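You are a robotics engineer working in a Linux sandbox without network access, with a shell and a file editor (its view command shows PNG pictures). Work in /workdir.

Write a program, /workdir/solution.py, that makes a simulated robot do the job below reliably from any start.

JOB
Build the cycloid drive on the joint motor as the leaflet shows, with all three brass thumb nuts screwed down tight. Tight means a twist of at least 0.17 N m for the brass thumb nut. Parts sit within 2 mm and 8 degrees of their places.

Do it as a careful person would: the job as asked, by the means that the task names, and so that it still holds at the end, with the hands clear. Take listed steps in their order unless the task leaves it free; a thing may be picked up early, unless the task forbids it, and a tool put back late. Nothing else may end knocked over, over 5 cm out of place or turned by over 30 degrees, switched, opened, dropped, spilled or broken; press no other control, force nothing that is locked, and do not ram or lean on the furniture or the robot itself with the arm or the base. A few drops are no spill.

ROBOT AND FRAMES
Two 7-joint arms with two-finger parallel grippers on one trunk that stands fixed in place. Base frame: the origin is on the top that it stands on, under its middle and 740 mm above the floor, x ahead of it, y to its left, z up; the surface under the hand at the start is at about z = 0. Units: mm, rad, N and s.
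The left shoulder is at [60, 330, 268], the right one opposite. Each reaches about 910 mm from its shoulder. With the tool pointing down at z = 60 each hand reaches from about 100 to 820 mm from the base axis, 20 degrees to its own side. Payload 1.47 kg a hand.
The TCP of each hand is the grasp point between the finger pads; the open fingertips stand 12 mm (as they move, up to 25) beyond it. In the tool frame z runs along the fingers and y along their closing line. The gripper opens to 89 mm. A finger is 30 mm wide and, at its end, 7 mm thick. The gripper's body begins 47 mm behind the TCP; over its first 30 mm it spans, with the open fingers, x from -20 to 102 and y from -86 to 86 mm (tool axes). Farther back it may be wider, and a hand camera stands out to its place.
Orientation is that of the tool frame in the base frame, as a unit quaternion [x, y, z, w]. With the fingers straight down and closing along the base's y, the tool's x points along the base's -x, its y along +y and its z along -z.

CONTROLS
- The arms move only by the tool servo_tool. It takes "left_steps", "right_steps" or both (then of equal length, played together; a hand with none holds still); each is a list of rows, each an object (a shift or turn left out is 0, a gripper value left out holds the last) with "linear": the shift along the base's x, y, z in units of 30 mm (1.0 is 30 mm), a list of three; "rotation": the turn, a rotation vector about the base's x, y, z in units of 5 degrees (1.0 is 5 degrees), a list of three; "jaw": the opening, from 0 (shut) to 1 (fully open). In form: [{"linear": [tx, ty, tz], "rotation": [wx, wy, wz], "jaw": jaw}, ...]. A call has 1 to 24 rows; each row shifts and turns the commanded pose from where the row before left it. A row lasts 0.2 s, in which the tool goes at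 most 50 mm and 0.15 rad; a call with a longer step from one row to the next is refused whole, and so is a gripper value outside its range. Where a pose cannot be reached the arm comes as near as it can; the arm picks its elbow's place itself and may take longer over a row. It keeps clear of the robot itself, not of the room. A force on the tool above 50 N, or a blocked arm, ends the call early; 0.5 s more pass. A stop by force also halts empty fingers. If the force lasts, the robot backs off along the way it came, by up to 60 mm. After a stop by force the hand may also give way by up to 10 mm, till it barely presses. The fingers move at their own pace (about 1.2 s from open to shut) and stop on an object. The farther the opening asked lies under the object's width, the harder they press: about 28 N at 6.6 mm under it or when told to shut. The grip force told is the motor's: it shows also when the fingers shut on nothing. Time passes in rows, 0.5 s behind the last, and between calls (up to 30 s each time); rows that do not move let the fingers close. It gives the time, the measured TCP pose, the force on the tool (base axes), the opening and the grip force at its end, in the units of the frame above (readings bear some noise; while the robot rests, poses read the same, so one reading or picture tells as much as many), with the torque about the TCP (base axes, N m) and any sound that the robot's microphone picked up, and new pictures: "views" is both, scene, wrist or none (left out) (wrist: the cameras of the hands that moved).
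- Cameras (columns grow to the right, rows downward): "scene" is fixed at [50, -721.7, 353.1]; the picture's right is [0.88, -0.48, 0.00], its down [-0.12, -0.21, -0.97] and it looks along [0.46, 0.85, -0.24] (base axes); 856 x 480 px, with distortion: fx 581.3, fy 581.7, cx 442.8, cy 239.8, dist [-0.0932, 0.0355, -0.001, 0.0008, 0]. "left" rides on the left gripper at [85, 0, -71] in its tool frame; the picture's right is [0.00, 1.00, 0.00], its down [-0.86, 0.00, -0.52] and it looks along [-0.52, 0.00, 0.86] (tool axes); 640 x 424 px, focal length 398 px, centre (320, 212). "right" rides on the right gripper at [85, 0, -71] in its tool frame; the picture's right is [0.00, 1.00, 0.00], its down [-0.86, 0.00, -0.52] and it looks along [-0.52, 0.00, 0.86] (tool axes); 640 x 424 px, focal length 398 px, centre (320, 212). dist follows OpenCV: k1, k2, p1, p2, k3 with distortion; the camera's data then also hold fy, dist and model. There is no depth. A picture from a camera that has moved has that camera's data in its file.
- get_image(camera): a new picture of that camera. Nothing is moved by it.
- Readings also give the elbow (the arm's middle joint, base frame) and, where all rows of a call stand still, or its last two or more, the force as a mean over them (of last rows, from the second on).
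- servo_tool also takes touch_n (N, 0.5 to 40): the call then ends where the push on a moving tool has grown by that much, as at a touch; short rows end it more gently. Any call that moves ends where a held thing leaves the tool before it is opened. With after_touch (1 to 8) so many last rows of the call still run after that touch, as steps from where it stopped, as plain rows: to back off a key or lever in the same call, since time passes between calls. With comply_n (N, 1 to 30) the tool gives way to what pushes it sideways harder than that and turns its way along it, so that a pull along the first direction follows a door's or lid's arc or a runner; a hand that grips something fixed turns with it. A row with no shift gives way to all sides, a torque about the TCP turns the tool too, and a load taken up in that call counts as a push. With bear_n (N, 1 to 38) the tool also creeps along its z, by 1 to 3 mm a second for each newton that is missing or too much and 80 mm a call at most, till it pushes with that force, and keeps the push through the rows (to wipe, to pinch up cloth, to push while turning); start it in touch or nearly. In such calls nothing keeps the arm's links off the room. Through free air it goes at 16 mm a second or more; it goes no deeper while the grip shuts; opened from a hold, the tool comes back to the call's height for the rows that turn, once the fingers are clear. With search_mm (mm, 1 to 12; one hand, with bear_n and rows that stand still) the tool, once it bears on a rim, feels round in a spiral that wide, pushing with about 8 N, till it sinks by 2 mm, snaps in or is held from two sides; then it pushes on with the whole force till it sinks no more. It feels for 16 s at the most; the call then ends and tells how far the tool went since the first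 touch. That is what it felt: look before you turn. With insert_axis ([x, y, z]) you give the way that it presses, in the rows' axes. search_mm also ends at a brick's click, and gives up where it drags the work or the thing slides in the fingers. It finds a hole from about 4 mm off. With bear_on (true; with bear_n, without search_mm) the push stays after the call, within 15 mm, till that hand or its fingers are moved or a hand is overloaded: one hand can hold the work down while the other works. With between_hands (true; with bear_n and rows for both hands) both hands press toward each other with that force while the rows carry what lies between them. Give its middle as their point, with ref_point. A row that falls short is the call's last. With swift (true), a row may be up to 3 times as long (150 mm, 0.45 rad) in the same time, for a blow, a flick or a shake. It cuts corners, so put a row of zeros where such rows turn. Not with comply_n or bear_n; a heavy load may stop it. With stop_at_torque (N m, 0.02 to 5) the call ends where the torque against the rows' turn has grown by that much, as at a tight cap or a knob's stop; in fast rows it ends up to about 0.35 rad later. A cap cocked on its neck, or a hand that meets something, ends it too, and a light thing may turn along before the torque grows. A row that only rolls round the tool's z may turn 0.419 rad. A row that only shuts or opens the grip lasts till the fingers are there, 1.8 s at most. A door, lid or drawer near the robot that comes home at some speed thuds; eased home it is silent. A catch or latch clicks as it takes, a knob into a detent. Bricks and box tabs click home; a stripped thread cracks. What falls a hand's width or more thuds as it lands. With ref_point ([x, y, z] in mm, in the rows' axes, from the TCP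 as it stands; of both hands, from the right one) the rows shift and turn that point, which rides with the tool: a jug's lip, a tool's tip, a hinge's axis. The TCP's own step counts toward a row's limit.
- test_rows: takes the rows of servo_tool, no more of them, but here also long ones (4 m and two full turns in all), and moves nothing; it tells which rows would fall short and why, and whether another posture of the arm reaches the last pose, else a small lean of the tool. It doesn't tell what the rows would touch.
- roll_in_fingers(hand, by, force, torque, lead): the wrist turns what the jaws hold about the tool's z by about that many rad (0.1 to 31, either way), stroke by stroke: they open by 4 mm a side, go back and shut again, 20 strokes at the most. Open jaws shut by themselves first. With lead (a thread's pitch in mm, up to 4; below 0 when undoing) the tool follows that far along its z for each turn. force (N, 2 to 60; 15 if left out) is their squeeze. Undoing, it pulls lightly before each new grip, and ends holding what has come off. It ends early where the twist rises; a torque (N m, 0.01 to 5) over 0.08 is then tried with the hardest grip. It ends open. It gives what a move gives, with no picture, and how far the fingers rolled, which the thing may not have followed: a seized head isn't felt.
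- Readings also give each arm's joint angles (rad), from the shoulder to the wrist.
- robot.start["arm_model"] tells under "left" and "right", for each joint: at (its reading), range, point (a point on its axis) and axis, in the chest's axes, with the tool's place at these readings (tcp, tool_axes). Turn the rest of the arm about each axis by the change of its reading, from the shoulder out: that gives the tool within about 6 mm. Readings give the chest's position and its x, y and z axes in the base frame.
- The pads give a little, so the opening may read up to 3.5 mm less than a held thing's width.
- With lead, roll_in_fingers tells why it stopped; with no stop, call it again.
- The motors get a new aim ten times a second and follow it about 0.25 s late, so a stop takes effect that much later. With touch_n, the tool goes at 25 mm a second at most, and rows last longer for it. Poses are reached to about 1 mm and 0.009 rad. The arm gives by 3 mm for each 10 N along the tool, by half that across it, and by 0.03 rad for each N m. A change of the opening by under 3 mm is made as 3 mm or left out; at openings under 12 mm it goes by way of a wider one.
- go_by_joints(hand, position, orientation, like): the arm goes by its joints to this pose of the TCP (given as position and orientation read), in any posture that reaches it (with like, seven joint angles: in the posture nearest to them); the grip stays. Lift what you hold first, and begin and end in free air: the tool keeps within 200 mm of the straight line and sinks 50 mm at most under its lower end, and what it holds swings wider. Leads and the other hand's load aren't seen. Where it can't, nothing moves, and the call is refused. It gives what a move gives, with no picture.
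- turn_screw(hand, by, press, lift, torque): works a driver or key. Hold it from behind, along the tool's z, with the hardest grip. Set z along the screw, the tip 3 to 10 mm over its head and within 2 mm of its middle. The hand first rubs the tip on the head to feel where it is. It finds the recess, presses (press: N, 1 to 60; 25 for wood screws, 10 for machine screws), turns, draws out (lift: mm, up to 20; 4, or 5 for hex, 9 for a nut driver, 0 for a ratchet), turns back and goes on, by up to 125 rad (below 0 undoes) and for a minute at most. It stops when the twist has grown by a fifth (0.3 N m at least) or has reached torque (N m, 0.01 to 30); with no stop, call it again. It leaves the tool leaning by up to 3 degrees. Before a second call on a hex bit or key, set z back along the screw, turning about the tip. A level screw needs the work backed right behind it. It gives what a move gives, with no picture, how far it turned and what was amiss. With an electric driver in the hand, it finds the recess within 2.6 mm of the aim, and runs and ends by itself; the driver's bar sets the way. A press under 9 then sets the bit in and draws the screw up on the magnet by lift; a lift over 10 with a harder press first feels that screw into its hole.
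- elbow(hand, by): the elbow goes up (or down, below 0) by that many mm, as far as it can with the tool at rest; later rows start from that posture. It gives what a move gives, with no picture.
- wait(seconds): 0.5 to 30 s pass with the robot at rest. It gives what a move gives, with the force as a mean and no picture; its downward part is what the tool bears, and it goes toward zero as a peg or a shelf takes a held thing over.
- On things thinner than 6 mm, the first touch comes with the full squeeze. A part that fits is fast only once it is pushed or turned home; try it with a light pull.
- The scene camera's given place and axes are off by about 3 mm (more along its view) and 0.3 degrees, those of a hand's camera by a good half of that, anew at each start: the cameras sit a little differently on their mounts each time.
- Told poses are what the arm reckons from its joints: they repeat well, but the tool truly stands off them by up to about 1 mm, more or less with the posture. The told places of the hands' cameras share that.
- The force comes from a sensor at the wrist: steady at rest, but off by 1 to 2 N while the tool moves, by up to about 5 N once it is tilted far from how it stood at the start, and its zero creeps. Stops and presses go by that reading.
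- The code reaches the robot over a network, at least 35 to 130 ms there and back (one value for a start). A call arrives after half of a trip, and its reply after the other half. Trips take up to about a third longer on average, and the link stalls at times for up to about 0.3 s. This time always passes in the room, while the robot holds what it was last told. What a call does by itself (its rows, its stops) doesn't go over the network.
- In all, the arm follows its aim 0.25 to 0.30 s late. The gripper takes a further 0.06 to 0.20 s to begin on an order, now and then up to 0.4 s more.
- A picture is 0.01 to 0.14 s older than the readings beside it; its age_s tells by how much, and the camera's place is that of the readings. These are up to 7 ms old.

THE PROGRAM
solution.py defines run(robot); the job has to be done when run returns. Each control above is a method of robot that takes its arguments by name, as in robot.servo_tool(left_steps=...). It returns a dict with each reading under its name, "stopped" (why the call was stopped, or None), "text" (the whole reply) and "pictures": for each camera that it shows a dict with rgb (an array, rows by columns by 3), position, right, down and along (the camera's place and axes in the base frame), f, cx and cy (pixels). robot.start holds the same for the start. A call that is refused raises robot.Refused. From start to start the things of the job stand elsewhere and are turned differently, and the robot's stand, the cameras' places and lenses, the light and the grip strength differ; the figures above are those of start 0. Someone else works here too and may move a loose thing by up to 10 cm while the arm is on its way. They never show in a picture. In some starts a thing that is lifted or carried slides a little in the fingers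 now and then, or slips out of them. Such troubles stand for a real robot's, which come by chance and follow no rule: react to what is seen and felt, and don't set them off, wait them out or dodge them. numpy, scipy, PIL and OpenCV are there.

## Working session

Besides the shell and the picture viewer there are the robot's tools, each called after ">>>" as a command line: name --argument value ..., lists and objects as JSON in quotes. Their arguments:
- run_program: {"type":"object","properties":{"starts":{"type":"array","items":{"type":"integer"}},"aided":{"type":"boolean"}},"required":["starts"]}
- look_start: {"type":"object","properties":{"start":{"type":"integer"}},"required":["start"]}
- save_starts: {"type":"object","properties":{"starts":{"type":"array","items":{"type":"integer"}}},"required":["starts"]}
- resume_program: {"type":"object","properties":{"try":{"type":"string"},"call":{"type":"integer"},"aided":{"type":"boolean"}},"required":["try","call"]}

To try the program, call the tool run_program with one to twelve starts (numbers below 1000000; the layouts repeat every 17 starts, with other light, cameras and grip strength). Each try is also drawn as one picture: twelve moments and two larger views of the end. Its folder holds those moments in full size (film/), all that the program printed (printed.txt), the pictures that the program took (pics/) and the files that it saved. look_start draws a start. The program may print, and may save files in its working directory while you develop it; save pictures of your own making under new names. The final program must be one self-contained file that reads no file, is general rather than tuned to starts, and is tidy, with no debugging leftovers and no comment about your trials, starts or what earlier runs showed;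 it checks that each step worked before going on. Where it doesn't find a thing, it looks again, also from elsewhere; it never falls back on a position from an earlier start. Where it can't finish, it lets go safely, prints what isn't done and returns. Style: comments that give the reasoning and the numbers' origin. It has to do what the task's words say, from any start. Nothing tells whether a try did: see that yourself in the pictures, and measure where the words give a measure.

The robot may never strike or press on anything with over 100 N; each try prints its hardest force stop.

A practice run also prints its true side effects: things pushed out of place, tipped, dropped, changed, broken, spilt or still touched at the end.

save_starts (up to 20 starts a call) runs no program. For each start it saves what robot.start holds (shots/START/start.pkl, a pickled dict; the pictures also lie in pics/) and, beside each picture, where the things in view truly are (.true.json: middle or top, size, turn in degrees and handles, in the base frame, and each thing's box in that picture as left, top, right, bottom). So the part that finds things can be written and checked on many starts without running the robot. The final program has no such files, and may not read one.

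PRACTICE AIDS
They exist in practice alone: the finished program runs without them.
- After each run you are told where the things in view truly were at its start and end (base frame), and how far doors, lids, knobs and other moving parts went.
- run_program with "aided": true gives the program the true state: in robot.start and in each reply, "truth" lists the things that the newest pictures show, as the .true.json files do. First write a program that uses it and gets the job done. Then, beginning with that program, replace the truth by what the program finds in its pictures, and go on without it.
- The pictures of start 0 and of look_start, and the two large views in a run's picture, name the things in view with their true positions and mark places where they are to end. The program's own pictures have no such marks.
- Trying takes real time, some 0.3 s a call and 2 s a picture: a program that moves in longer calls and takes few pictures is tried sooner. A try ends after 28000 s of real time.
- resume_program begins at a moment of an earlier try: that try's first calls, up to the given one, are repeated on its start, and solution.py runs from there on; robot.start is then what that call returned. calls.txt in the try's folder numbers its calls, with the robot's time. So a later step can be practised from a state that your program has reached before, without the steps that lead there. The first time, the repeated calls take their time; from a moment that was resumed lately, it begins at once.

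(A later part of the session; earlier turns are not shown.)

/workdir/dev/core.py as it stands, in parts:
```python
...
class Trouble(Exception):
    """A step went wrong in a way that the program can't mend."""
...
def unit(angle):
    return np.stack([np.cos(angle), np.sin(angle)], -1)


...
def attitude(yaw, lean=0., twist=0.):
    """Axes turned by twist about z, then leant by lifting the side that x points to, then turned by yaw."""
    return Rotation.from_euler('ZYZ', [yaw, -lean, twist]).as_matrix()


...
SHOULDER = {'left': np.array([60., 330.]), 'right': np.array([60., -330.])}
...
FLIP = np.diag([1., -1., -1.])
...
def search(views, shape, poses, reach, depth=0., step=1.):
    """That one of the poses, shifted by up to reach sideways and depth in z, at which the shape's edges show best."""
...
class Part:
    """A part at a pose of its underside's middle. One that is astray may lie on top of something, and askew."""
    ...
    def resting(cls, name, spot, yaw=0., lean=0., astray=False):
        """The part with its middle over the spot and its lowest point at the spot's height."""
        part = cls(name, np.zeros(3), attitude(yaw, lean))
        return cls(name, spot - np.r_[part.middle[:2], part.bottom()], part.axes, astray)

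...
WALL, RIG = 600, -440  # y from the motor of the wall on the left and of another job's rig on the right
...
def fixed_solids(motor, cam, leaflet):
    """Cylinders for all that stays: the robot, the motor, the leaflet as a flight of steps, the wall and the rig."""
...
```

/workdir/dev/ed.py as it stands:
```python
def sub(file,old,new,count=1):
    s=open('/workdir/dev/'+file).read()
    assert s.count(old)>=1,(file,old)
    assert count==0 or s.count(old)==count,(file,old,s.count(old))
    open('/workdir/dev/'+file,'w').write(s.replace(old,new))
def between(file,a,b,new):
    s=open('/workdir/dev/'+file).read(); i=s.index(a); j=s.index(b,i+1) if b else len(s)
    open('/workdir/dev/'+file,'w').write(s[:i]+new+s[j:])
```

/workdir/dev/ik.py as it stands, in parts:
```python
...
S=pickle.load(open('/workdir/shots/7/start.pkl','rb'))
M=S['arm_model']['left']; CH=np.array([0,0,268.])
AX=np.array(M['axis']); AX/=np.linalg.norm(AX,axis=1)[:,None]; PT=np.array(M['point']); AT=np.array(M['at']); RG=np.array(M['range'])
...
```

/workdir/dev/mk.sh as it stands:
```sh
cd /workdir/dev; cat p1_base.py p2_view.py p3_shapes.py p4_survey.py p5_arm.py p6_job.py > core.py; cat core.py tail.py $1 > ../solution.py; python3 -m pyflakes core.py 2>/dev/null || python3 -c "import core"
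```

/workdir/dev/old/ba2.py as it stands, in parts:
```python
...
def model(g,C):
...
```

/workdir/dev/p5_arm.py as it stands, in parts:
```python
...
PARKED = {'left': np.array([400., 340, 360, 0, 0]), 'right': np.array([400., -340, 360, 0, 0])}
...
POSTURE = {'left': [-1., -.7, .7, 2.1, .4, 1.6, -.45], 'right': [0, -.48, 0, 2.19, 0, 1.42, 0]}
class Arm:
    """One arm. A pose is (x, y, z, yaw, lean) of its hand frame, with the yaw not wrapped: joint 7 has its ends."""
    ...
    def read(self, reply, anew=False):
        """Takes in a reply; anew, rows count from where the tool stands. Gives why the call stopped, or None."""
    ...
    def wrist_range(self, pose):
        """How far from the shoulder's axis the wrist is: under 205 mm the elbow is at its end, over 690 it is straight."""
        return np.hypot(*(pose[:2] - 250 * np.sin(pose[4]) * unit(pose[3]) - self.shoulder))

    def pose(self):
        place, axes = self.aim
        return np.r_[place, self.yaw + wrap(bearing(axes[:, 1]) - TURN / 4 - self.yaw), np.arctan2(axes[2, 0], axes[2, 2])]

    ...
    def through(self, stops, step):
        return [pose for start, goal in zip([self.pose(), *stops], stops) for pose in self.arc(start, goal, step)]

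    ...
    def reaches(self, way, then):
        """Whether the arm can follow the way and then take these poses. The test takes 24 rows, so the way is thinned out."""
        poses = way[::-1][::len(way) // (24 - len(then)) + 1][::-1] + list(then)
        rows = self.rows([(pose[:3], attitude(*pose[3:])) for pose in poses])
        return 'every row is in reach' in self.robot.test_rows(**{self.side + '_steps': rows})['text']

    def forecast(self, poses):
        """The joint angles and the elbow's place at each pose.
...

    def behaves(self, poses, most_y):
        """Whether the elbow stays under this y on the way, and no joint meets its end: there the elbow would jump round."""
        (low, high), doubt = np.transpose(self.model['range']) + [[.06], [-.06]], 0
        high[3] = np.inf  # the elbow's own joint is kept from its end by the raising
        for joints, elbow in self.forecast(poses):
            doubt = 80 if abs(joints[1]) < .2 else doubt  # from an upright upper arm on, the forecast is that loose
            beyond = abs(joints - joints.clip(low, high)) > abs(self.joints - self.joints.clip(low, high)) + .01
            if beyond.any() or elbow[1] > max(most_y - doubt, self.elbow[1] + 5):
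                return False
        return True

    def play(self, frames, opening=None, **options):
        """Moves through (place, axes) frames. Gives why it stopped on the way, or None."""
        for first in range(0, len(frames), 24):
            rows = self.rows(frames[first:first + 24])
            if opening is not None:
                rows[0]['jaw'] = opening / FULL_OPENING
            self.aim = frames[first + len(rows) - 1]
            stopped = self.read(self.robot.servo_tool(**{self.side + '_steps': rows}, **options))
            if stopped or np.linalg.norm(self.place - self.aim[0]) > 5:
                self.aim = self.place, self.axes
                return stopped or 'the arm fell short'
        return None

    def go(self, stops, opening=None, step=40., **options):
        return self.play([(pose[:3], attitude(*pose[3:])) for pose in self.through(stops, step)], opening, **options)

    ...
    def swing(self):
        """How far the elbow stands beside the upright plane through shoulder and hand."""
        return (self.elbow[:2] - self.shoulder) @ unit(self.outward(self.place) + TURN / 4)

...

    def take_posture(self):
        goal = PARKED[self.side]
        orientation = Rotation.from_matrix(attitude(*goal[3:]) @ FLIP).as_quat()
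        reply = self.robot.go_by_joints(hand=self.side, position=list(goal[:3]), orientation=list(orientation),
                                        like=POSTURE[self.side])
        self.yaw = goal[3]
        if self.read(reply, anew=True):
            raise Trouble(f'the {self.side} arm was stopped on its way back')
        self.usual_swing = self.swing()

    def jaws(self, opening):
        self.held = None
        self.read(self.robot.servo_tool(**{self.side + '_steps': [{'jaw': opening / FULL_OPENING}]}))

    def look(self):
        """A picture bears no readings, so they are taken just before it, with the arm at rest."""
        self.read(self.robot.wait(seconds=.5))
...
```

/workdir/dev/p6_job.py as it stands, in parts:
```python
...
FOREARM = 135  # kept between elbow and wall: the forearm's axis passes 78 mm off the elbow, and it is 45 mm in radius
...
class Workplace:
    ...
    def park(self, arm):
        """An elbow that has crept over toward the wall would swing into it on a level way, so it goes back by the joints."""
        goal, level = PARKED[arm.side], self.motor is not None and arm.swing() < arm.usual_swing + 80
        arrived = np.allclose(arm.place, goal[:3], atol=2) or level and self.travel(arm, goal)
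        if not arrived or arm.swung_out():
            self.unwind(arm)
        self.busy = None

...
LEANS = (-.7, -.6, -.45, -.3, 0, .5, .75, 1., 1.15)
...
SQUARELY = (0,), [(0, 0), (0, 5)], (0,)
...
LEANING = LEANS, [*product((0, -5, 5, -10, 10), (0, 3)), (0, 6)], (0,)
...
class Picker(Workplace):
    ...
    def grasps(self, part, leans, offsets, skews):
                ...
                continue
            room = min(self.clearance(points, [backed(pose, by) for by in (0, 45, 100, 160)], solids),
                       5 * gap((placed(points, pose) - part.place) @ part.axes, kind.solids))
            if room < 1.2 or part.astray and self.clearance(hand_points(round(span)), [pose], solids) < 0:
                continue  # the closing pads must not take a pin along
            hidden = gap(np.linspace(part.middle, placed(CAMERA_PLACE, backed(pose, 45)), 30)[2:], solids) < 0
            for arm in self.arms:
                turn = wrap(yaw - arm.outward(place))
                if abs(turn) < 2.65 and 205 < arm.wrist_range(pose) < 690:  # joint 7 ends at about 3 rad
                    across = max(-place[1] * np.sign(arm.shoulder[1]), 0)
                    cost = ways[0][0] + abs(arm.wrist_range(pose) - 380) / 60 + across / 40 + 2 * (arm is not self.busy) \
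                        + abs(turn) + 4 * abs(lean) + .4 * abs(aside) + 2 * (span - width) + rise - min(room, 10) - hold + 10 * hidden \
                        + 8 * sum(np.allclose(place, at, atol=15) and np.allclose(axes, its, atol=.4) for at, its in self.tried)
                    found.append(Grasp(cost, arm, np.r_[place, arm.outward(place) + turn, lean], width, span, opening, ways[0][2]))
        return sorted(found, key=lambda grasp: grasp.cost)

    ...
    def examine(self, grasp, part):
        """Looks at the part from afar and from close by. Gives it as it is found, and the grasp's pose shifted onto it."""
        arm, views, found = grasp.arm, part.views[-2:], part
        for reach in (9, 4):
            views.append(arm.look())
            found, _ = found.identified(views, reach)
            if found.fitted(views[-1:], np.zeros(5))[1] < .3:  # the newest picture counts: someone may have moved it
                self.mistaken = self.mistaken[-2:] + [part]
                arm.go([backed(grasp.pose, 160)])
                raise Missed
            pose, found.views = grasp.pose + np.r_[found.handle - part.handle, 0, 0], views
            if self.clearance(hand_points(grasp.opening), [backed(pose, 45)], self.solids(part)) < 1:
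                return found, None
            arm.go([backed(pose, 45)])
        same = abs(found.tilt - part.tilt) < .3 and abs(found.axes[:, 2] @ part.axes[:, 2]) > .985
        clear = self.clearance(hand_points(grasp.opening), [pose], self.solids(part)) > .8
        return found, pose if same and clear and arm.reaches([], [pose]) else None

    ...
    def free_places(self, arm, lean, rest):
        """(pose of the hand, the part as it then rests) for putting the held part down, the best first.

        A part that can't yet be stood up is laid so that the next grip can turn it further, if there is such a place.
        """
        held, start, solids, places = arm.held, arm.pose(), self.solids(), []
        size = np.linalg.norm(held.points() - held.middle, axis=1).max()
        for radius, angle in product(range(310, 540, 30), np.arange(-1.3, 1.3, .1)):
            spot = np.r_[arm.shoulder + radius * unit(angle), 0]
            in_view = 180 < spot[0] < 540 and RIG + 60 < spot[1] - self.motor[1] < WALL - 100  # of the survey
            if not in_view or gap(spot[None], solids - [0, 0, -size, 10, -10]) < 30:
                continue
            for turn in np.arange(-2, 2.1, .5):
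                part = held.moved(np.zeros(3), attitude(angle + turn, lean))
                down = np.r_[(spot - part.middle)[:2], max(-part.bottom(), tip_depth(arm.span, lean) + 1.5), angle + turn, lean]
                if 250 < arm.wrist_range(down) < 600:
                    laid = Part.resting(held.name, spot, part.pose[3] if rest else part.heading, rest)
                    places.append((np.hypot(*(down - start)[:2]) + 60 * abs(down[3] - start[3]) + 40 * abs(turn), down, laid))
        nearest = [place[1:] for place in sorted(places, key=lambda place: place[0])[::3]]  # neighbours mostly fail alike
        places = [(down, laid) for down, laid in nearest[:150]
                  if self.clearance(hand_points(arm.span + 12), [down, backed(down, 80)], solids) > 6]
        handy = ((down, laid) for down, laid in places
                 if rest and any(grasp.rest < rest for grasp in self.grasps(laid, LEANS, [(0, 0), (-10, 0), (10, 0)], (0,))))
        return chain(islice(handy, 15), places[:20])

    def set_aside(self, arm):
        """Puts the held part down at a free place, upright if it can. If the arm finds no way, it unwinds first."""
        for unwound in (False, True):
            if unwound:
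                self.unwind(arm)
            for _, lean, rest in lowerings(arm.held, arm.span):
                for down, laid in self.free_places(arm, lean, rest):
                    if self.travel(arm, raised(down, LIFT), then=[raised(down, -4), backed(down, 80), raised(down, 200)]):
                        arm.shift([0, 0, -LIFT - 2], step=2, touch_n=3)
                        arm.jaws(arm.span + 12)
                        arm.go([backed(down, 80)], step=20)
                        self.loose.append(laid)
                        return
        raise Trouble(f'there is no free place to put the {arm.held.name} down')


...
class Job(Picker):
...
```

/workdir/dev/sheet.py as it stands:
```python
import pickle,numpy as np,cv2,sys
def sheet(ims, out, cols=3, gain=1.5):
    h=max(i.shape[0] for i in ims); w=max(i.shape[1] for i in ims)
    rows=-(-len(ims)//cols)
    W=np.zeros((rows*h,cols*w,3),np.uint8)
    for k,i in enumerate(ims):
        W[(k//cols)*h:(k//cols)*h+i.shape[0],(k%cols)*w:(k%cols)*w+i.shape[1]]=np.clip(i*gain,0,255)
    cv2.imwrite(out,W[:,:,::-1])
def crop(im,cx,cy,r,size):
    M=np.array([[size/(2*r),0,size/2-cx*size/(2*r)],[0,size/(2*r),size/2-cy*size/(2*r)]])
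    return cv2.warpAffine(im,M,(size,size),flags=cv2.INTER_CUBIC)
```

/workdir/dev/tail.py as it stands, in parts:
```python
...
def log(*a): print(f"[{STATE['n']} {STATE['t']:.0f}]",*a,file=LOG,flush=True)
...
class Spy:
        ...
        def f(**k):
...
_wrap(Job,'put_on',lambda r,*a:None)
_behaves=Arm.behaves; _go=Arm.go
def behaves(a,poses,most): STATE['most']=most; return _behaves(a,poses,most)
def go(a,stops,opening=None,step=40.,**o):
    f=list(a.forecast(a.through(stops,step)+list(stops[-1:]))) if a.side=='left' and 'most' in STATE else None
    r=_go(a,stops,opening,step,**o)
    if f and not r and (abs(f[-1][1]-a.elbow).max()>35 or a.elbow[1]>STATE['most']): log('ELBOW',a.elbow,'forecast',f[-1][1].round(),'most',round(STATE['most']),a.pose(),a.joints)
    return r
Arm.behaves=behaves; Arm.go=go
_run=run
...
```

```bash
cd /workdir/runs; ls 041_start79; grep -n "" 041_start79/calls.txt | sed -n 350,366p | cut -c1-330; echo; sed -n 574,582p 041_start71/calls.txt | cut -c1-300; echo; tail -4 041_start73/calls.txt | cut -c1-300; grep -c "forearm on" 0[34]*/log.txt | grep -v ":0"
```

```text
P.pkl
calls.txt
film
film.png
log.txt
pics
printed.txt
solution.py
350:350 491.4 s get_image
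351:351 492.5 s servo_tool
352:352 495.1 s servo_tool
353:353 496.6 s servo_tool
354:354 498.1 s servo_tool
355:355 499.1 s wait
356:356 499.2 s get_image
357:357 499.7 s test_rows
358:358 505.3 s servo_tool
359:359 506.8 s servo_tool
360:360 506.9 s test_rows
361:361 509.2 s servo_tool
362:362 510.2 s servo_tool
363:363 513.2 s go_by_joints
364:364 514.4 s servo_tool
365:365 514.6 s test_rows
366:366 519.8 s servo_tool

574 764.6 s get_image
575 766.6 s servo_tool
576 767.8 s servo_tool
577 771.9 s servo_tool
578 773.0 s servo_tool
579 776.0 s go_by_joints

664 1490.0 s servo_tool
665 1491.1 s wait
666 1491.2 s get_image
667 1494.3 s servo_tool
034_start30/log.txt:4
034_start34/log.txt:5
036_start30/log.txt:1
040_start60/log.txt:1
040_start62/log.txt:1
040_start65/log.txt:2
041_start79/log.txt:2
041_start82/log.txt:2
```

```bash
cd /workdir/dev; cat exp_jump3.py | head -60; cat t_fold.py | head -50; cat t_elbow6.py | head -40
```

```text
def predict(arm,poses):
    joints=arm.joints.copy()
    for pose in np.repeat(poses, 2, 0):
        axes = np.r_[arm.model['axis'], arm.model['tool_axes']]
        points = np.r_[arm.model['point'], [arm.model['tcp']]] + arm.chest
        for k, turn in reversed(list(enumerate(spin(axes[:7] * (joints - arm.model['at'])[:, None])))):
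            axes[k:], points[k:] = axes[k:] @ turn.T, (points[k:] - points[k]) @ turn.T + points[k]
        turn = Rotation.from_matrix(attitude(*pose[3:]) @ FLIP @ axes[7:]).as_rotvec()
        slopes = np.c_[np.cross(axes[:7], points[7] - points[:7]) / 300, axes[:7]]
        joints = joints + slopes @ np.linalg.solve(slopes.T @ slopes + .003 * np.eye(6), np.r_[(pose[:3] - points[7]) / 300, turn])
    return joints,points[3]

def run(robot):
    job=Job(robot); L,R=job.arms; D=[]
    job.park(R); job.park(L); L.jaws(0)
    for rng in (210,230,250,270,290):
      for turn in (-2,0,2):
        for mode in ((0,1) if turn==0 else (0,)):
            out=-.12 if rng>220 else .1
            g=np.r_[L.shoulder+rng*unit(out),188,out+turn,0]
            s=L.pose(); way=np.array([s]+L.through([g],35)); way[:,2]=360
            if not L.reaches(L.through([*way,g],45),[raised(g,-160)]): log(rng,turn,'out of reach'); continue
            L.go([*way,g],step=45); row=[]
            for z in ((73,28,44,110) if mode==0 else (150,120,100,85,73,60,50,40,28,44,110)):
                w=L.through([raised(g,z-188)],40 if z>70 else 5); q,e=predict(L,w); q0=L.joints
                st=L.play([(p[:3],attitude(*p[3:])) for p in w],**({'touch_n':5} if z<70 else {}))
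                D.append((rng,turn,mode,z,q0,q,L.joints,L.elbow)); row.append(f'{z}:{L.swing():.0f}'+('*' if abs(L.joints-q).max()>.04 else '')+('!' if st else ''))
                if z==28: low=L.joints
            log(rng,turn,' '.join(row),low)
            L.shift([0,0,250],step=40); L.take_posture()
    pickle.dump(D,open('D.pkl','wb'))
from dv import *
S=pickle.load(open('/workdir/shots/7/start.pkl','rb'))
class R: start=S
a=Arm(R,'left'); print(np.array(a.model['range']))
a.joints=np.array([-0.39,-0.73,0.67,3.06,0.61,0.81,0.48]); a.place=np.array([279.9,307.8,45.1]); a.axes=attitude(.79); a.yaw=.79; a.aim=a.place,a.axes; a.elbow=np.array([-81,237,513.])
way=a.through([np.r_[279.9,307.8,45.1,.79,0],np.r_[330,270,50,.5,0],np.r_[380,200,120,0,0]],26)
for p,(j,e) in zip(way,a.forecast(way)): print(p,j,e)
print(a.behaves(way,596))
from ik import *
np.set_printoptions(suppress=True,precision=2,linewidth=200)
print(RG.T); print(PT+CH); print(AX); print(AT)
class R: start=S
a=Arm(R,'left'); q0=np.array([-1.026,-0.663,0.675,2.082,0.398,1.602,-0.443]); s=PARKED['left']; a.aim=(s[:3],attitude(0)); a.yaw=0
def run(q,s,g,hi=360):
    a.aim=(s[:3],attitude(*s[3:])); a.yaw=s[3]
    way=np.array([s]+a.through([g],35)); way[:,2]=max(hi,s[2],g[2]) if hi else way[:,2]; way=a.through([*way,g],45.5)
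    for i,p in enumerate(way):
        q=step(q,p[:3],attitude(*p[3:]))
        if i%3==0 or i==len(way)-1: print(p,fk(q)[3][3].round(),q)
    print(); return q
g=np.array([128.59,126.34,188.1,-1.31,0]); q=run(q0,s,g); q=run(q,g,g-[0,0,160,0,0],0)
g=np.array([216.5,76,44,-1.59,0]); q=run(q0,s,g); q=run(q,g,np.array([324.55,164.58,43.7,-1.6,1.15]),0)
```

```bash
cd /workdir/dev; cat ik.py; python3 - <<'EOF'
import pickle,numpy as np
S=pickle.load(open('/workdir/shots/7/start.pkl','rb'))
m={k:{a:np.array(b).tolist() for a,b in v.items()} for k,v in S['arm_model'].items() if k in('left','right')}
open('exp_res.py','w').write('MODEL='+repr(m)+'''
def run(robot):
    r=Spy(robot); st=dict(robot.wait(seconds=.5)); st.setdefault('arm_model',MODEL); r.start=st
    L=Arm(r,'left'); log(L.pose(),L.joints,L.elbow,L.swing())
    s=L.pose(); goal=PARKED['left']
    way=np.array([s]+L.through([goal],35)); way[:,2]=360; way=L.through([*way,goal],45.5)
    F=list(L.forecast(way)); log(len(way))
    for k in range(0,len(way),2):
        w=way[k:k+2]; one=list(L.forecast(w))[-1]
        stp=L.play([(p[:3],attitude(*p[3:])) for p in w]); f=F[k+len(w)-1]
        log(w[-1],L.joints,L.elbow,'| one',one[1].round(),'| all',f[0],f[1].round(),stp)
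        if L.elbow[1]>440: break
''')
EOF
sh mk.sh exp_res.py
```

```text
import pickle,numpy as np
from core import *
S=pickle.load(open('/workdir/shots/7/start.pkl','rb'))
M=S['arm_model']['left']; CH=np.array([0,0,268.])
AX=np.array(M['axis']); AX/=np.linalg.norm(AX,axis=1)[:,None]; PT=np.array(M['point']); AT=np.array(M['at']); RG=np.array(M['range'])
def fk(q):
    R=np.eye(3); t=np.zeros(3); ax=[];pt=[]
    for a,p,d in zip(AX,PT,q-AT):
        ax.append(R@a); pt.append(R@p+t)
        r=spin(a*d); t=t+R@(p-r@p); R=R@r
    return R@np.array(M['tcp'])+t+CH,R@np.array(M['tool_axes']).T,np.array(ax),np.array(pt)+CH
def step(q,place,axes,W=np.ones(7),n=6):
    p0,R0,_,_=fk(q); rv=Rotation.from_matrix(axes@FLIP@R0.T).as_rotvec()
    for s in np.arange(1,n+1)/n:
      for _ in range(2):
        p,R,ax,pt=fk(q)
        e=np.r_[(p0+(place-p0)*s-p)/300,Rotation.from_matrix(spin(rv*s)@R0@R.T).as_rotvec()]
        J=np.r_[np.cross(ax,p-pt).T/300,ax.T]
        q=q+W*(J.T@np.linalg.solve((J*W)@J.T+1e-5*np.eye(6),e))
    return q
if __name__=='__main__':
    np.set_printoptions(suppress=True,precision=2,linewidth=200)
    D=pickle.load(open('/workdir/runs/024_start7/D.pkl','rb'))
    for way,qq,el in D:
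        if way is None: q=np.array(qq); print('reset',fk(q)[3][3],el); continue
        for p in way: q=step(q,p[:3],attitude(*p[3:]))
        print(fk(q)[3][3].round(),np.round(el),q-qq)
```

>>> resume_program --try "041_start79" --call 355 --aided true

```text
start 79: the program ran to its end; ended at 509 s after 9 calls; force stops 0; side effects: none; picture: runs/042_start79/film.png
truly, at the start (base frame, mm): bronze roller middle [364.0, 208.0, 7.0], turned -11.0 degrees; bronze roller middle [210.0, 3.0, 7.0], turned -70.0 degrees; bronze roller middle [453.0, 74.0, 7.0], turned 84.0 degrees; bronze roller middle [388.0, -136.0, 7.0], turned -157.0 degrees; bronze roller middle [433.0, 153.0, 7.0], turned 140.0 degrees; bronze roller middle [272.0, 277.0, 7.0], turned -14.0 degrees; bronze roller middle [405.0, 203.0, 7.0], turned 24.0 degrees; small bearing middle [146.0, 20.0, 7.0], turned 179.0 degrees; large bearing middle [167.0, -57.0, 5.0], turned 150.0 degrees; lobed disc middle [295.0, -185.0, 9.0], turned 78.0 degrees; output hub middle [157.0, -246.0, 25.0], turned 108.0 degrees; three-armed cover middle [545.0, -267.0, 9.0], turned 19.0 degrees; brass thumb nut middle [351.0, 130.0, 7.0], turned -42.0 degrees; brass thumb nut middle [404.0, 303.0, 7.0], turned -98.0 degrees; brass thumb nut middle [427.0, 256.0, 7.0], turned -38.0 degrees; cycloid drive leaflet middle [630.0, 74.0, 133.0], turned -92.0 degrees
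truly, at the end (base frame, mm): bronze roller middle [295.0, -20.0, 53.0], turned -78.0 degrees; bronze roller middle [363.0, 8.0, 53.0], turned -47.0 degrees; bronze roller middle [335.0, 20.0, 53.0], turned -47.0 degrees; bronze roller middle [364.0, -48.0, 53.0], turned 2.0 degrees; bronze roller middle [375.0, -20.0, 53.0], turned 173.0 degrees; bronze roller middle [307.0, 8.0, 53.0], turned 65.0 degrees; bronze roller middle [335.0, -60.0, 53.0], turned -21.0 degrees; bronze roller middle [307.0, -48.0, 53.0], turned -36.0 degrees; small bearing middle [146.0, 20.0, 7.0], turned 179.0 degrees; large bearing middle [167.0, -57.0, 5.0], turned 150.0 degrees; lobed disc middle [295.0, -185.0, 9.0], turned 78.0 degrees; output hub middle [157.0, -246.0, 25.0], turned 108.0 degrees; three-armed cover middle [545.0, -267.0, 9.0], turned 19.0 degrees; brass thumb nut middle [351.0, 130.0, 7.0], turned -42.0 degrees; brass thumb nut middle [404.0, 303.0, 7.0], turned -98.0 degrees; brass thumb nut middle [427.0, 256.0, 7.0], turned -38.0 degrees
```

```bash
cd /workdir/dev; cat ../runs/042_start79/log.txt | sed 's/  */ /g'; python3 -c "
from ik import *
np.set_printoptions(suppress=True,precision=2); print(RG.T); print(PT+CH); print(AX); print(AT)"
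```

```text
[0 0] [363.7 -48.8 150. -2.22 0.01] [-1.14 -0.35 1.96 2.09 0.4 0.95 -1.62] [ 54.9 202. 537. ] -84.04606626452211
[0 0] 24
[1 501] [363.7 -48.8 234. -2.22 0.01] [-0.97 -0.18 1.79 1.97 0.2 1.14 -1.48] [ 65.1 247.9 554.2] | one [ 65. 246. 553.] | all [-1.05 -0.27 1.87 2.04 0.3 1.05 -1.55] [ 58. 225. 546.] None
[2 502] [363.7 -48.8 318. -2.22 0.01] [-0.88 -0.11 1.71 1.76 0.12 1.36 -1.42] [ 75. 266.1 558. ] | one [ 80. 273. 559.] | all [-0.97 -0.19 1.79 1.96 0.21 1.14 -1.49] [ 65. 246. 553.] None
[3 504] [377.38 -26.68 360. -2.1 0.01] [-0.95 -0.02 1.77 1.66 0.02 1.48 -1.27] [ 91.9 286.1 561. ] | one [ 82. 275. 560.] | all [-0.9 -0.13 1.73 1.87 0.14 1.25 -1.44] [ 73. 262. 558.] None
[4 505] [400.36 18.64 360. -1.85 0.01] [-1.02 0.21 1.9 1.72 -0.2 1.49 -0.95] [126.1 343. 558. ] | one [126. 343. 558.] | all [-0.88 -0.1 1.71 1.76 0.11 1.36 -1.41] [ 79. 271. 559.] None
[5 506] [417.51 64.81 360. -1.6 0.01] [-1.16 0.32 2.01 1.77 -0.29 1.51 -0.72] [131.9 376.8 553. ] | one [131. 377. 553.] | all [-0.93 -0.14 1.72 1.63 0.14 1.49 -1.43] [ 76. 268. 559.] None
[6 507] [428.93 111.1 360. -1.36 0. ] [-1.3 0.41 2.09 1.82 -0.35 1.53 -0.52] [128. 407.2 547. ] | one [127. 407. 548.] | all [-0.83 -0.06 1.63 1.66 0.07 1.48 -1.3 ] [ 82. 275. 560.] None
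[7 508] [434.77 156.85 360. -1.11 0. ] [-1.46 0.47 2.17 1.88 -0.39 1.55 -0.33] [114.9 431. 542. ] | one [116. 433. 541.] | all [-0.81 -0.04 1.57 1.66 0.05 1.49 -1.22] [102. 297. 561.] None
[8 509] [435.26 201.43 360. -0.86 0. ] [-1.58 0.54 2.23 1.92 -0.42 1.57 -0.14] [100. 453.8 535.9] | one [ 98. 453. 536.] | all [-0.66 -0.2 1.26 1.71 0.2 1.49 -1.27] [ 92. 290. 561.] None
[[-3.05 -2.02 -3.05 -0.05 -3.05 -1.66 -3.05]
 [ 3.05  2.06  3.05  3.16  3.05  3.11  3.05]]
[[ 60.  330.  268. ]
 [ 60.  330.  268. ]
 [ -8.1 536.7 464.3]
 [ 32.5 521.7 494.1]
 [313.  327.4 577. ]
 [313.  327.4 577. ]
 [370.4 277.6 480. ]]
[[ 0.    0.   -1.  ]
 [ 0.95  0.31  0.  ]
 [ 0.23 -0.71 -0.67]
 [ 0.59  0.65 -0.48]
 [-0.75  0.65 -0.04]
 [ 0.66  0.76  0.  ]
 [ 0.   -0.    1.  ]]
[ 1.25 -0.84 -0.7   2.22 -0.5   1.61 -2.43]
```

```bash
cd /workdir/dev; ls ../runs/*/D.pkl; f=$(ls ../runs/03*/D.pkl | tail -1); sed 's/  */ /g' $(dirname $f)/log.txt | grep -v go_by | cut -c1-200 | head -30
```

```text
../runs/024_start7/D.pkl
../runs/037_start15/D.pkl
[0 0] 210 -2 73:-42 28:-28 44:-32 110:-51 [-0.27 -0.45 0.29 3.15 0.29 0.44 -2.18]
[0 0] 210 0 73:-86* 28:-44* 44:-52 110:-72 [-0.36 -0.46 0.44 3.15 0.44 0.45 -0.26]
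[0 0] 210 0 150:-179 120:-176 100:-140* 85:-106* 73:-80* 60:-70 50:-62 40:-53 28:-46 44:-54 110:-76 [-0.38 -0.46 0.47 3.15 0.47 0.45 -0.29]
[0 0] 210 2 73:-74* 28:-46* 44:-53 110:-71 [-0.37 -0.46 0.46 3.15 0.45 0.45 1.73]
[0 0] 230 -2 73:-61 28:-40 44:-48 110:-71 [-0.2 -0.37 0.45 3.08 0.39 0.42 -2.25]
[0 0] 230 0 73:-115* 28:-62* 44:-73 110:-100 [-0.35 -0.4 0.67 3.07 0.57 0.45 -0.36]
[0 0] 230 0 150:-203 120:-195 100:-194 85:-143* 73:-115* 60:-98* 50:-82* 40:-72 28:-64 44:-74 110:-103 [-0.35 -0.39 0.68 3.07 0.59 0.45 -0.38]
[0 0] 230 2 73:-115* 28:-64* 44:-75 110:-100 [-0.36 -0.4 0.68 3.07 0.58 0.45 1.64]
[0 0] 250 -2 73:-60 28:-38 44:-45 110:-71 [-0.27 -0.28 0.51 3.01 0.35 0.4 -2.24]
[0 0] 250 0 73:-179 28:-72* 44:-86 110:-120 [-0.56 -0.34 0.87 2.99 0.62 0.45 -0.41]
[0 0] 250 0 150:-197 120:-190 100:-188 85:-183 73:-178 60:-129* 50:-111* 40:-89* 28:-72* 44:-86 110:-118 [-0.54 -0.35 0.85 3. 0.62 0.45 -0.41]
[0 0] 250 2 73:-187 28:-71* 44:-84 110:-118 [-0.54 -0.34 0.85 3. 0.61 0.45 1.6 ]
[0 0] 270 -2 73:-56 28:-33 44:-41 110:-70 [-0.35 -0.21 0.55 2.95 0.29 0.39 -2.2 ]
[0 0] 270 0 73:-169 28:-107* 44:-123 110:-162 [-0.9 -0.39 1.23 2.9 0.8 0.52 -0.55]
[0 0] 270 0 150:-191 120:-183 100:-181 85:-174 73:-168 60:-160 50:-157 40:-127* 28:-109 44:-125 110:-163 [-0.89 -0.4 1.23 2.91 0.82 0.52 -0.55]
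[0 0] play the arm fell short [327.9 296.2 137.5]
[0 0] play the arm fell short [327.5 296.9 132.5]
[0 0] play the arm fell short [327.6 296.7 132.7]
[0 0] play the arm fell short [327.6 296.8 132.7]
[0 0] 270 2 73:-278*! 28:-275*! 44:-275*! 110:-275*! [-1.46 -2.02 1.06 2.69 1.3 2.19 0.89]
[0 0] 290 -2 73:-47 28:-22 44:-33 110:-65 [-0.38 -0.14 0.55 2.89 0.2 0.37 -2.14]
[0 0] 290 0 73:-157 28:-123 44:-136 110:-173 [-1.08 -0.42 1.4 2.83 0.87 0.56 -0.6 ]
[0 0] 290 0 150:-181 120:-173 100:-168 85:-162 73:-155 60:-146 50:-143 40:-134 28:-122 44:-135 110:-171 [-1.1 -0.41 1.41 2.83 0.85 0.56 -0.59]
[0 0] 290 2 73:-198* 28:-133* 44:-146 110:-175 [-1.11 -0.46 1.43 2.82 0.9 0.59 1.37]
```

```bash
cd /workdir/runs; python3 - <<'EOF'
import glob,re,numpy as np
for f in sorted(glob.glob('0[34]*/log.txt')):
    for l in open(f):
        m=re.search(r'approach (.*?) \[.*(left|right) \[(.*?)\]',l)
        if m:
            p=np.array(m[3].split(),float); s=1 if m[2]=='left' else -1
            w=p[:2]-250*np.sin(p[4])*np.array([np.cos(p[3]),np.sin(p[3])])
            a=-min(p[1]*s,w[1]*s); r=np.hypot(w[0]-60,w[1]-330*s)
            if a>150 or r<213: print(f[:11],m[1],m[2],p,round(a),round(r))
EOF
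```

```text
031_start19 hub right [ 174.   -156.     57.1    -1.05    0.  ] -156 208
031_start20 hub left [ 2.64e+02 -2.62e+02  5.71e+01  2.60e-01  0.00e+00] 262 626
031_start21 large bearing left [ 194.   -212.     26.65   -1.31    0.  ] 212 558
031_start29 nut left [252.   242.    28.6    0.26   0.  ] -242 211
034_start33 roller right [248.   264.    28.1    1.31   0.  ] 264 623
039_start51 hub left [ 174.   -218.     57.1    -1.31    0.  ] 218 560
039_start53 hub right [ 174.   -156.     57.1    -1.57    0.  ] -156 208
039_start54 hub left [ 264.  -262.    57.1    0.     0. ] 262 626
039_start56 disc left [ 204.   -178.     35.3    -1.31    0.  ] 178 528
040_start60 roller right [234.   248.    28.1    1.31   0.  ] 248 604
040_start60 roller left [156.41 235.59  30.61  -0.79  -0.3 ] -183 209
040_start61 roller left [ 1.9424e+02  3.2000e+02  3.0610e+01  0.0000e+00 -3.0000e-01] -320 208
040_start63 hub left [ 162.   -224.     57.1     1.05    0.  ] 224 563
040_start63 nut left [252.   242.    28.6   -1.31   0.  ] -242 211
040_start65 hub left [ 430.13 -254.96   41.45   -2.94   -0.45] 277 662
040_start68 hub left [ 176.   -218.     57.1    -0.79    0.  ] 218 560
040_start68 hub left [ 186.   -214.     57.1    -1.31    0.  ] 214 558
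040_start69 large bearing left [ 136.   -182.     26.65   -0.26    0.  ] 182 518
040_start70 roller right [425.89 156.15  28.03   2.67   0.  ] 156 608
041_start71 hub left [ 392.13 -227.25   41.45   -2.84   -0.45] 260 632
041_start72 roller left [242.   232.    28.1   -0.26   0.  ] -232 207
041_start72 large bearing left [ 194.   -212.     26.65   -1.31    0.  ] 212 558
041_start73 disc right [ 204.   -176.     35.3     0.79    0.  ] -176 211
041_start76 hub right [ 127.12 -208.6    56.16    1.05   -0.3 ] -145 213
041_start77 roller left [156.41 235.59  30.61  -0.79  -0.3 ] -183 209
041_start78 roller left [ 1.9624e+02  3.1800e+02  3.0610e+01  0.0000e+00 -3.0000e-01] -318 210
041_start78 disc right [  88.38 -198.59   38.61    1.31   -0.3 ] -127 208
041_start79 hub right [ 162.41 -241.59   56.16    0.79   -0.3 ] -189 209
041_start82 roller left [252.  258.   33.1  -0.    0. ] -258 205
041_start84 large bearing left [ 180.   -238.     26.65   -0.26    0.  ] 238 581
```

```bash
cd /workdir/dev; cat > e.py <<'EOF'
from ed import *
f='p5_arm.py'
sub(f,'''        """How far from the shoulder's axis the wrist is: under 205 mm the elbow is at its end, over 690 it is straight."""
        return np.hypot(*(pose[:2] - 250 * np.sin(pose[4]) * unit(pose[3]) - self.shoulder))
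''','''        """How far the wrist, 250 mm behind the TCP, is from the shoulder's axis."""
        return np.hypot(*(pose[:2] - 250 * np.sin(pose[4]) * unit(pose[3]) - self.shoulder))

    def spans(self, pose):
        """Closer in, the elbow is bent to its end and the arm flips over to get there; farther out, it is straight."""
        return 210 < self.wrist_range(pose) < 690
''')
between(f,"    def behaves(","    def play(",'''    def safe_stretch(self, poses, most_y):
        """How many of the poses can be taken on this forecast; 0 if they are not safe.

        The elbow has to stay under most_y, and no joint may meet its end: there the elbow would jump round. From an
        upright upper arm it may come out on either side, by some 20 mm a pose, so it gets more room and only 4 poses.
        """
        (low, high), doubt, count = np.transpose(self.model['range']) + [[.06], [-.06]], 0, len(poses)
        high[3] = np.inf  # the elbow's own joint is kept from its end by the raising
        for k, (joints, elbow) in enumerate(self.forecast(poses)):
            if abs(joints[1]) < .2:
                doubt, count = 80, min(count, k // 2 + 4)
            beyond = abs(joints - joints.clip(low, high)) > abs(self.joints - self.joints.clip(low, high)) + .01
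            if beyond.any() or elbow[1] > max(most_y - doubt, self.elbow[1] + 5):
                return 0
        return count

''')
between(f,"    def take_posture(","    def jaws(",'''    def take_posture(self):
        """Goes by the joints to the parked pose; where the arm finds no way there, by way of a place near it."""
        goal = PARKED[self.side]
        orientation = Rotation.from_matrix(attitude(*goal[3:]) @ FLIP).as_quat()
        for place in goal[:3] + [(0, 0, 0), (0, 0, 60), (60, -goal[1] / 4, 0), (0, -goal[1] / 4, 60)]:
            with suppress(self.robot.Refused):
                reply = self.robot.go_by_joints(hand=self.side, position=list(place), orientation=list(orientation),
                                                like=POSTURE[self.side])
                self.yaw = goal[3]
                if self.read(reply, anew=True) or np.any(place != goal[:3]) and self.go([goal]):
                    break
                self.usual_swing = self.swing()
                return
        raise Trouble(f'the {self.side} arm found no way back')

''')
f='p6_job.py'
sub(f,"""                    and arm.behaves([*way, *then], self.motor[1] + WALL - FOREARM) \\
                    and arm.reaches(way, then) and not arm.go(way, opening):
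                return True
        return False
""","""                    and self.follow(arm, way, opening, then):
                return True
        return False

    def follow(self, arm, way, opening, then):
        \"\"\"Goes along the way, stretch by stretch, for as long as the rest is safe and in reach. Tells whether it arrived.\"\"\"
        while way:
            count = arm.safe_stretch([*way, *then], self.motor[1] + WALL - FOREARM)
            if not count or not arm.reaches(way, then) or arm.go(way[:count], opening):
                return False
            way = way[count:]
        return True
""")
sub(f,"if abs(turn) < 2.65 and 205 < arm.wrist_range(pose) < 690:","if abs(turn) < 2.65 and arm.spans(pose):")
sub(f,"if same and clear and arm.reaches([], [pose])","if same and clear and arm.spans(pose) and arm.reaches([], [pose])")
between(f,"        handy = ((down, laid)","    def set_aside(",'''        return chain(islice((place for place in places if rest and self.handy(place[1], rest)), 15), places[:20])

    def handy(self, part, rest):
        """Whether the arm on its side can turn a lying part further. The place of the last grips has proved otherwise."""
        grasps = self.grasps(part, LEANS, [(0, 0), (-10, 0), (10, 0)], (0,))
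        return any(grasp.rest < rest and grasp.pose[1] * np.sign(grasp.arm.shoulder[1]) > -100 for grasp in grasps) \\
            and not any(np.allclose(part.middle, place, atol=50) for place, _ in self.tried[-3:])

''')
f='tail.py'
sub(f,"_behaves=Arm.behaves; _go=Arm.go\ndef behaves(a,poses,most): STATE['most']=most; return _behaves(a,poses,most)","_behaves=Arm.safe_stretch; _go=Arm.go\ndef behaves(a,poses,most):\n    STATE['most']=most; c=_behaves(a,poses,most)\n    if 0<c<len(poses): log('stretch',c,len(poses),a.elbow)\n    return c")
sub(f,"Arm.behaves=behaves;","Arm.safe_stretch=behaves;")
sub(f,"(abs(f[-1][1]-a.elbow).max()>35 or a.elbow[1]>STATE['most'])","(a.elbow[1]>STATE['most']-15)")
EOF
python3 e.py && sh mk.sh; grep -n "def forecast" -A22 p5_arm.py | tail -8; cat t_elbow5.py | head -40
```

```text
91-            slopes = np.c_[np.cross(axes[:7], points[7] - points[:7]) / 300, axes[:7], 3 * folding * (excess > 0)]
92-            wanted = np.r_[(pose[:3] - points[7]) / 300, turn, -3 * excess]  # 300 mm count as 1 rad
93-            joints = joints + slopes @ np.linalg.solve(slopes.T @ slopes + .003 * np.eye(7), wanted)
94-            yield joints, points[3]
95-
96-    def safe_stretch(self, poses, most_y):
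97-        """How many of the poses can be taken on this forecast; 0 if they are not safe.
98-
from ik import *
np.set_printoptions(suppress=True,precision=2,linewidth=200)
class R: start=S
a=Arm(R,'left'); a.joints=np.array([-1.026,-0.663,0.675,2.082,0.398,1.602,-0.443]); s=PARKED['left']; a.aim=(s[:3],attitude(0)); a.yaw=0
g=backed(np.array([379.86,280.93,34.28,-0.32,0.5]),160); way=np.array([s]+a.through([g],35)); way[:,2]=360; way=a.through([*way,g],45.5)
q=a.joints; E=a.elbow_way(way)[1::2]
for p,e in zip(way,E): q=step(q,p[:3],attitude(*p[3:])); print(p,e,q)
```

```bash
cd /workdir/dev; head -30 t_deck3.py; python3 -c "
import pickle; L=pickle.load(open('layouts.pkl','rb')); print(type(L),len(L)); x=L[0] if isinstance(L,list) else next(iter(L.values())); print(str(x)[:900])"; grep -l layouts.pkl *.py
```

```text
from dv import *
import re
S=pickle.load(open('/workdir/shots/0/start.pkl','rb'))
class R: start=S
for run in sorted(glob.glob('/workdir/runs/0[34]*/log.txt')):
    L=open(run).read()
    m=re.findall(r'calibrate (\w+) motor \[(.*?)\] (\S+) mount \[(.*?)\] cam (\S+) leaflet \[(.*?)\]',L)
    if len(m)<2 or 'hunt roller*' not in L: continue
    j=Job(R); j.motor=np.r_[np.array(m[1][1].split(),float),0,float(m[1][2])]; j.fixed=fixed_solids(j.motor,np.radians(float(m[1][4])),np.array(m[1][5].split(),float))
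    built=0; seen=[]
    for l in L.split('\n'):
        if 'insert roller True' in l: built+=1
        a=re.search(r'identified roller\* \[(.*?)\] tilt (\S+) yaw (\S+) share (\S+)',l)
        if a: last=a
        if ' pick ' in l and 'RAISED' not in l and 'last' in dir() and last:
            mid=np.array(last[1].split(),float); tilt=float(last[2]); yaw=float(last[3]); last=None
            if not 48<mid[2]<58 or any(np.hypot(*(mid-s)[:2])<5 for s in seen): continue
            seen.append(mid); j.built=[Part('roller',placed(np.r_[p,46],j.motor),np.eye(3)) for p in PINS[:built]]
            p=Part.resting('roller',np.r_[mid[:2],46],yaw,TURN/4*(tilt>.7),True); j.loose=[p]
            g=j.grasps(p,*AMONG_PINS); k='among'
            if not g: g=j.grasps(p,*LEANING); k='lean'
            print(run[14:25],(mid-j.motor[:3]).round(),tilt,built,k,len(g),g and (g[0].opening,g[0].pose[4],round(g[0].cost),((p.middle-g[0].pose[:3])@attitude(*g[0].pose[3:])).round()),flush=True)
<class 'dict'> 17
{('bronze roller', (np.int64(397), np.int64(255))): -110.0, ('bronze roller', (np.int64(221), np.int64(187))): 35.0, ('bronze roller', (np.int64(553), np.int64(264))): 132.0, ('bronze roller', (np.int64(360), np.int64(454))): 80.0, ('bronze roller', (np.int64(363), np.int64(354))): -90.0, ('bronze roller', (np.int64(425), np.int64(188))): -5.0, ('small bearing', (np.int64(266), np.int64(-175))): 74.0, ('large bearing', (np.int64(488), np.int64(16))): -72.0, ('lobed disc', (np.int64(332), np.int64(-166))): -86.0, ('output hub', (np.int64(174), np.int64(-219))): 143.0, ('three-armed cover', (np.int64(471), np.int64(-170))): -89.0, ('brass thumb nut', (np.int64(198), np.int64(-113))): 128.0, ('brass thumb nut', (np.int64(421), np.int64(373))): -65.0, ('brass thumb nut', (np.int64(262), np.int64(131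))): -130.0, ('cycloid drive leaflet', (np.int64(657), np.int64(-69))): -88.0}
```

```bash
cd /workdir/dev; cat > t_feas.py <<'EOF'
from dv import *
import re
S=pickle.load(open('/workdir/shots/0/start.pkl','rb'))
class R: start=S
N={'co':'cover','di':'disc','nu':'nut','ro':'roller','la':'large bearing','hu':'hub','sm':'small bearing'}
done=set()
for run in sorted(glob.glob('/workdir/runs/0[34]*/log.txt'))[::-1]:
    lay=int(re.search(r'start(\d+)',run)[1])%17
    L=open(run).read()
    m=re.findall(r'calibrate (\w+) motor \[(.*?)\] (\S+) mount \[(.*?)\] cam (\S+) leaflet \[(.*?)\]',L); s=re.search(r'sort_out 16/16 (.*)',L)
    if len(m)<2 or not s or lay in done: continue
    done.add(lay)
    j=Job(R); j.motor=np.r_[np.array(m[1][1].split(),float),0,float(m[1][2])]; j.fixed=fixed_solids(j.motor,np.radians(float(m[1][4])),np.array(m[1][5].split(),float))
    cy=float(re.search(r'located cover .*? yaw (\S+)',L)[1])
    j.loose=[Part.resting(N[a],np.r_[float(x),float(y),0],cy*(a=='co')) for a,x,y in re.findall(r'(\w\w)\((-?\d+),(-?\d+)\)',s[1])]
    for p in j.loose:
        r=min(np.hypot(*(p.place[:2]-sh)) for sh in SHOULDER.values())
        if r>215: continue
        g=j.grasps(p,*SQUARELY); h=j.grasps(p,*LEANING)
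        own=[x for x in h if x.pose[1]*x.arm.shoulder[1]>0]
        print(lay,round(j.motor[1]),p.name,p.place[:2].round(),round(r),'square',len(g),'lean own',len(own),sorted({x.pose[4] for x in own}),'other',len(h)-len(own),flush=True)
print(sorted(done))
EOF
python3 t_feas.py | sed 's/np.float64//g'
python3 - <<'EOF'
s=open('/workdir/dev/exp_res.py').read(); s=s[:s.index('def run')]
open('/workdir/dev/exp_res2.py','w').write(s+'''
def run(robot):
    r=Spy(robot); st=dict(robot.wait(seconds=.5)); st.setdefault('arm_model',MODEL); r.start=st
    j=Job(r); L=j.arms[0]; j.motor=np.array([335,-20,0,0.]); j.fixed=fixed_solids(j.motor,0,np.array([560,74,0,0.])); L.usual_swing=-160; j.busy=L
    j.park(L); log(L.pose(),L.elbow,STATE['elbow'])
''')
EOF
sh mk.sh exp_res2.py
```

```text
16 -70 roller [248. 266.] 199 square 40 lean own 407 [(-0.7), (-0.6), (-0.45), (-0.3), (0.5), (0.75), (1.0), (1.15)] other 553
16 -70 large bearing [ 180. -238.] 151 square 14 lean own 94 [(-0.7), (-0.6), (-0.45), (-0.3), (0.5), (0.75), (1.0), (1.15)] other 220
14 -70 disc [  86. -142.] 190 square 20 lean own 67 [(-0.7), (-0.6), (-0.45), (-0.3), (0.5), (0.75), (1.0), (1.15)] other 303
14 -70 roller [250. 258.] 203 square 40 lean own 411 [(-0.7), (-0.6), (-0.45), (-0.3), (0.0), (0.5), (0.75), (1.0), (1.15)] other 567
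14 -70 roller [180. 236.] 152 square 28 lean own 301 [(-0.7), (-0.6), (-0.45), (-0.3), (0.5), (0.75), (1.0), (1.15)] other 541
14 -70 roller [132. 240.] 115 square 0 lean own 168 [(-0.7), (-0.6), (-0.45), (0.5), (0.75), (1.0), (1.15)] other 254
14 -70 large bearing [ 188. -346.] 129 square 2 lean own 64 [(-0.7), (-0.6), (-0.45), (0.5), (0.75), (1.0), (1.15)] other 60
13 -70 roller [126. 136.] 205 square 40 lean own 336 [(-0.7), (-0.6), (-0.45), (-0.3), (0.0), (0.5), (0.75), (1.0), (1.15)] other 695
13 -70 roller [230. 238.] 193 square 42 lean own 394 [(-0.7), (-0.6), (-0.45), (-0.3), (0.5), (0.75), (1.0), (1.15)] other 632
11 -20 roller [166. 288.] 114 square 0 lean own 215 [(-0.7), (-0.6), (-0.45), (0.5), (0.75), (1.0), (1.15)] other 238
11 -20 hub [ 158. -246.] 129 square 2 lean own 630 [(-0.7), (-0.6), (-0.45), (-0.3), (0.5), (0.75), (1.0), (1.15)] other 715
10 80 disc [  90. -198.] 135 square 3 lean own 72 [(-0.7), (-0.6), (-0.45), (-0.3), (0.5), (0.75), (1.0), (1.15)] other 150
10 80 roller [190. 318.] 131 square 4 lean own 241 [(-0.7), (-0.6), (-0.45), (-0.3), (0.5), (0.75), (1.0), (1.15)] other 221
10 80 small bearing [230. 232.] 196 square 42 lean own 307 [(-0.7), (-0.6), (-0.45), (-0.3), (0.5), (0.75), (1.0), (1.15)] other 508
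9 -70 roller [186. 246.] 151 square 27 lean own 265 [(-0.7), (-0.6), (-0.45), (-0.3), (0.5), (0.75), (1.0), (1.15)] other 443
9 -70 roller [152. 240.] 129 square 2 lean own 225 [(-0.7), (-0.6), (-0.45), (-0.3), (0.5), (0.75), (1.0), (1.15)] other 334
9 -70 roller [234. 250.] 192 square 42 lean own 397 [(-0.7), (-0.6), (-0.45), (-0.3), (0.5), (0.75), (1.0), (1.15)] other 614
9 -70 hub [ 148. -242.] 124 square 0 lean own 502 [(-0.7), (-0.6), (-0.45), (-0.3), (0.5), (0.75), (1.0), (1.15)] other 662
8 -20 nut [194. 268.] 148 square 28 lean own 227 [(-0.7), (-0.6), (-0.45), (-0.3), (0.5), (0.75), (1.0), (1.15)] other 348
8 -20 large bearing [ 234. -296.] 177 square 17 lean own 108 [(-0.7), (-0.6), (-0.45), (-0.3), (0.5), (0.75), (1.0), (1.15)] other 244
8 -20 hub [ 124. -214.] 132 square 6 lean own 555 [(-0.7), (-0.6), (-0.45), (-0.3), (0.5), (0.75), (1.0), (1.15)] other 862
7 130 roller [154. 376.] 105 square 0 lean own 159 [(-0.7), (-0.6), (-0.45), (0.75), (1.0), (1.15)] other 59
6 30 roller [138. 198.] 153 square 30 lean own 307 [(-0.7), (-0.6), (-0.45), (-0.3), (0.5), (0.75), (1.0), (1.15)] other 590
5 -19 disc [ 204. -176.] 211 square 41 lean own 247 [(-0.7), (-0.6), (-0.45), (-0.3), (0.0), (0.5), (0.75), (1.0), (1.15)] other 343
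5 -19 nut [212. 326.] 152 square 30 lean own 228 [(-0.7), (-0.6), (-0.45), (-0.3), (0.5), (0.75), (1.0), (1.15)] other 320
5 -19 nut [152. 234.] 133 square 8 lean own 188 [(-0.7), (-0.6), (-0.45), (-0.3), (0.5), (0.75), (1.0), (1.15)] other 298
5 -19 roller [206. 268.] 159 square 34 lean own 326 [(-0.7), (-0.6), (-0.45), (-0.3), (0.5), (0.75), (1.0), (1.15)] other 532
4 30 roller [222. 302.] 164 square 34 lean own 354 [(-0.7), (-0.6), (-0.45), (-0.3), (0.5), (0.75), (1.0), (1.15)] other 427
4 30 roller [242. 232.] 207 square 40 lean own 463 [(-0.7), (-0.6), (-0.45), (-0.3), (0.0), (0.5), (0.75), (1.0), (1.15)] other 597
4 30 large bearing [ 194. -212.] 179 square 17 lean own 85 [(-0.7), (-0.6), (-0.45), (-0.3), (0.5), (0.75), (1.0), (1.15)] other 279
3 30 nut [176. 200.] 174 square 32 lean own 274 [(-0.7), (-0.6), (-0.45), (-0.3), (0.5), (0.75), (1.0), (1.15)] other 493
3 30 roller [160. 366.] 106 square 0 lean own 137 [(-0.7), (-0.6), (-0.45), (0.75), (1.0), (1.15)] other 84
2 30 roller [224. 348.] 165 square 0 lean own 337 [(-0.7), (-0.6), (-0.45), (-0.3), (0.5), (0.75), (1.0), (1.15)] other 214
2 30 hub [ 174. -156.] 208 square 42 lean own 922 [(-0.7), (-0.6), (-0.45), (-0.3), (0.0), (0.5), (0.75), (1.0), (1.15)] other 1352
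2 30 small bearing [ 142. -224.] 134 square 10 lean own 160 [(-0.7), (-0.6), (-0.45), (-0.3), (0.5), (0.75), (1.0), (1.15)] other 313
1 30 roller [196. 222.] 174 square 34 lean own 340 [(-0.7), (-0.6), (-0.45), (-0.3), (0.5), (0.75), (1.0), (1.15)] other 586
1 30 large bearing [ 136. -182.] 166 square 15 lean own 90 [(-0.7), (-0.6), (-0.45), (-0.3), (0.5), (0.75), (1.0), (1.15)] other 274
0 30 roller [104. 256.] 86 square 0 lean own 82 [(-0.7), (-0.6), (0.75), (1.0), (1.15)] other 144
0 30 hub [ 176. -218.] 161 square 30 lean own 765 [(-0.7), (-0.6), (-0.45), (-0.3), (0.5), (0.75), (1.0), (1.15)] other 1044
15 80 roller [166. 228.] 147 square 30 lean own 296 [(-0.7), (-0.6), (-0.45), (-0.3), (0.5), (0.75), (1.0), (1.15)] other 511
12 -21 nut [252. 242.] 211 square 80 lean own 475 [(-0.7), (-0.6), (-0.45), (-0.3), (0.0), (0.5), (0.75), (1.0), (1.15)] other 497
12 -21 roller [164. 182.] 181 square 32 lean own 316 [(-0.7), (-0.6), (-0.45), (-0.3), (0.5), (0.75), (1.0), (1.15)] other 618
12 -21 roller [210. 360.] 153 square 0 lean own 236 [(-0.7), (-0.6), (-0.45), (-0.3), (0.5), (0.75), (1.0), (1.15)] other 152
12 -21 hub [ 162. -224.] 147 square 30 lean own 711 [(-0.7), (-0.6), (-0.45), (-0.3), (0.5), (0.75), (1.0), (1.15)] other 988
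[0, 1, 2, 3, 4, 5, 6, 7, 8, 9, 10, 11, 12, 13, 14, 15, 16]
```

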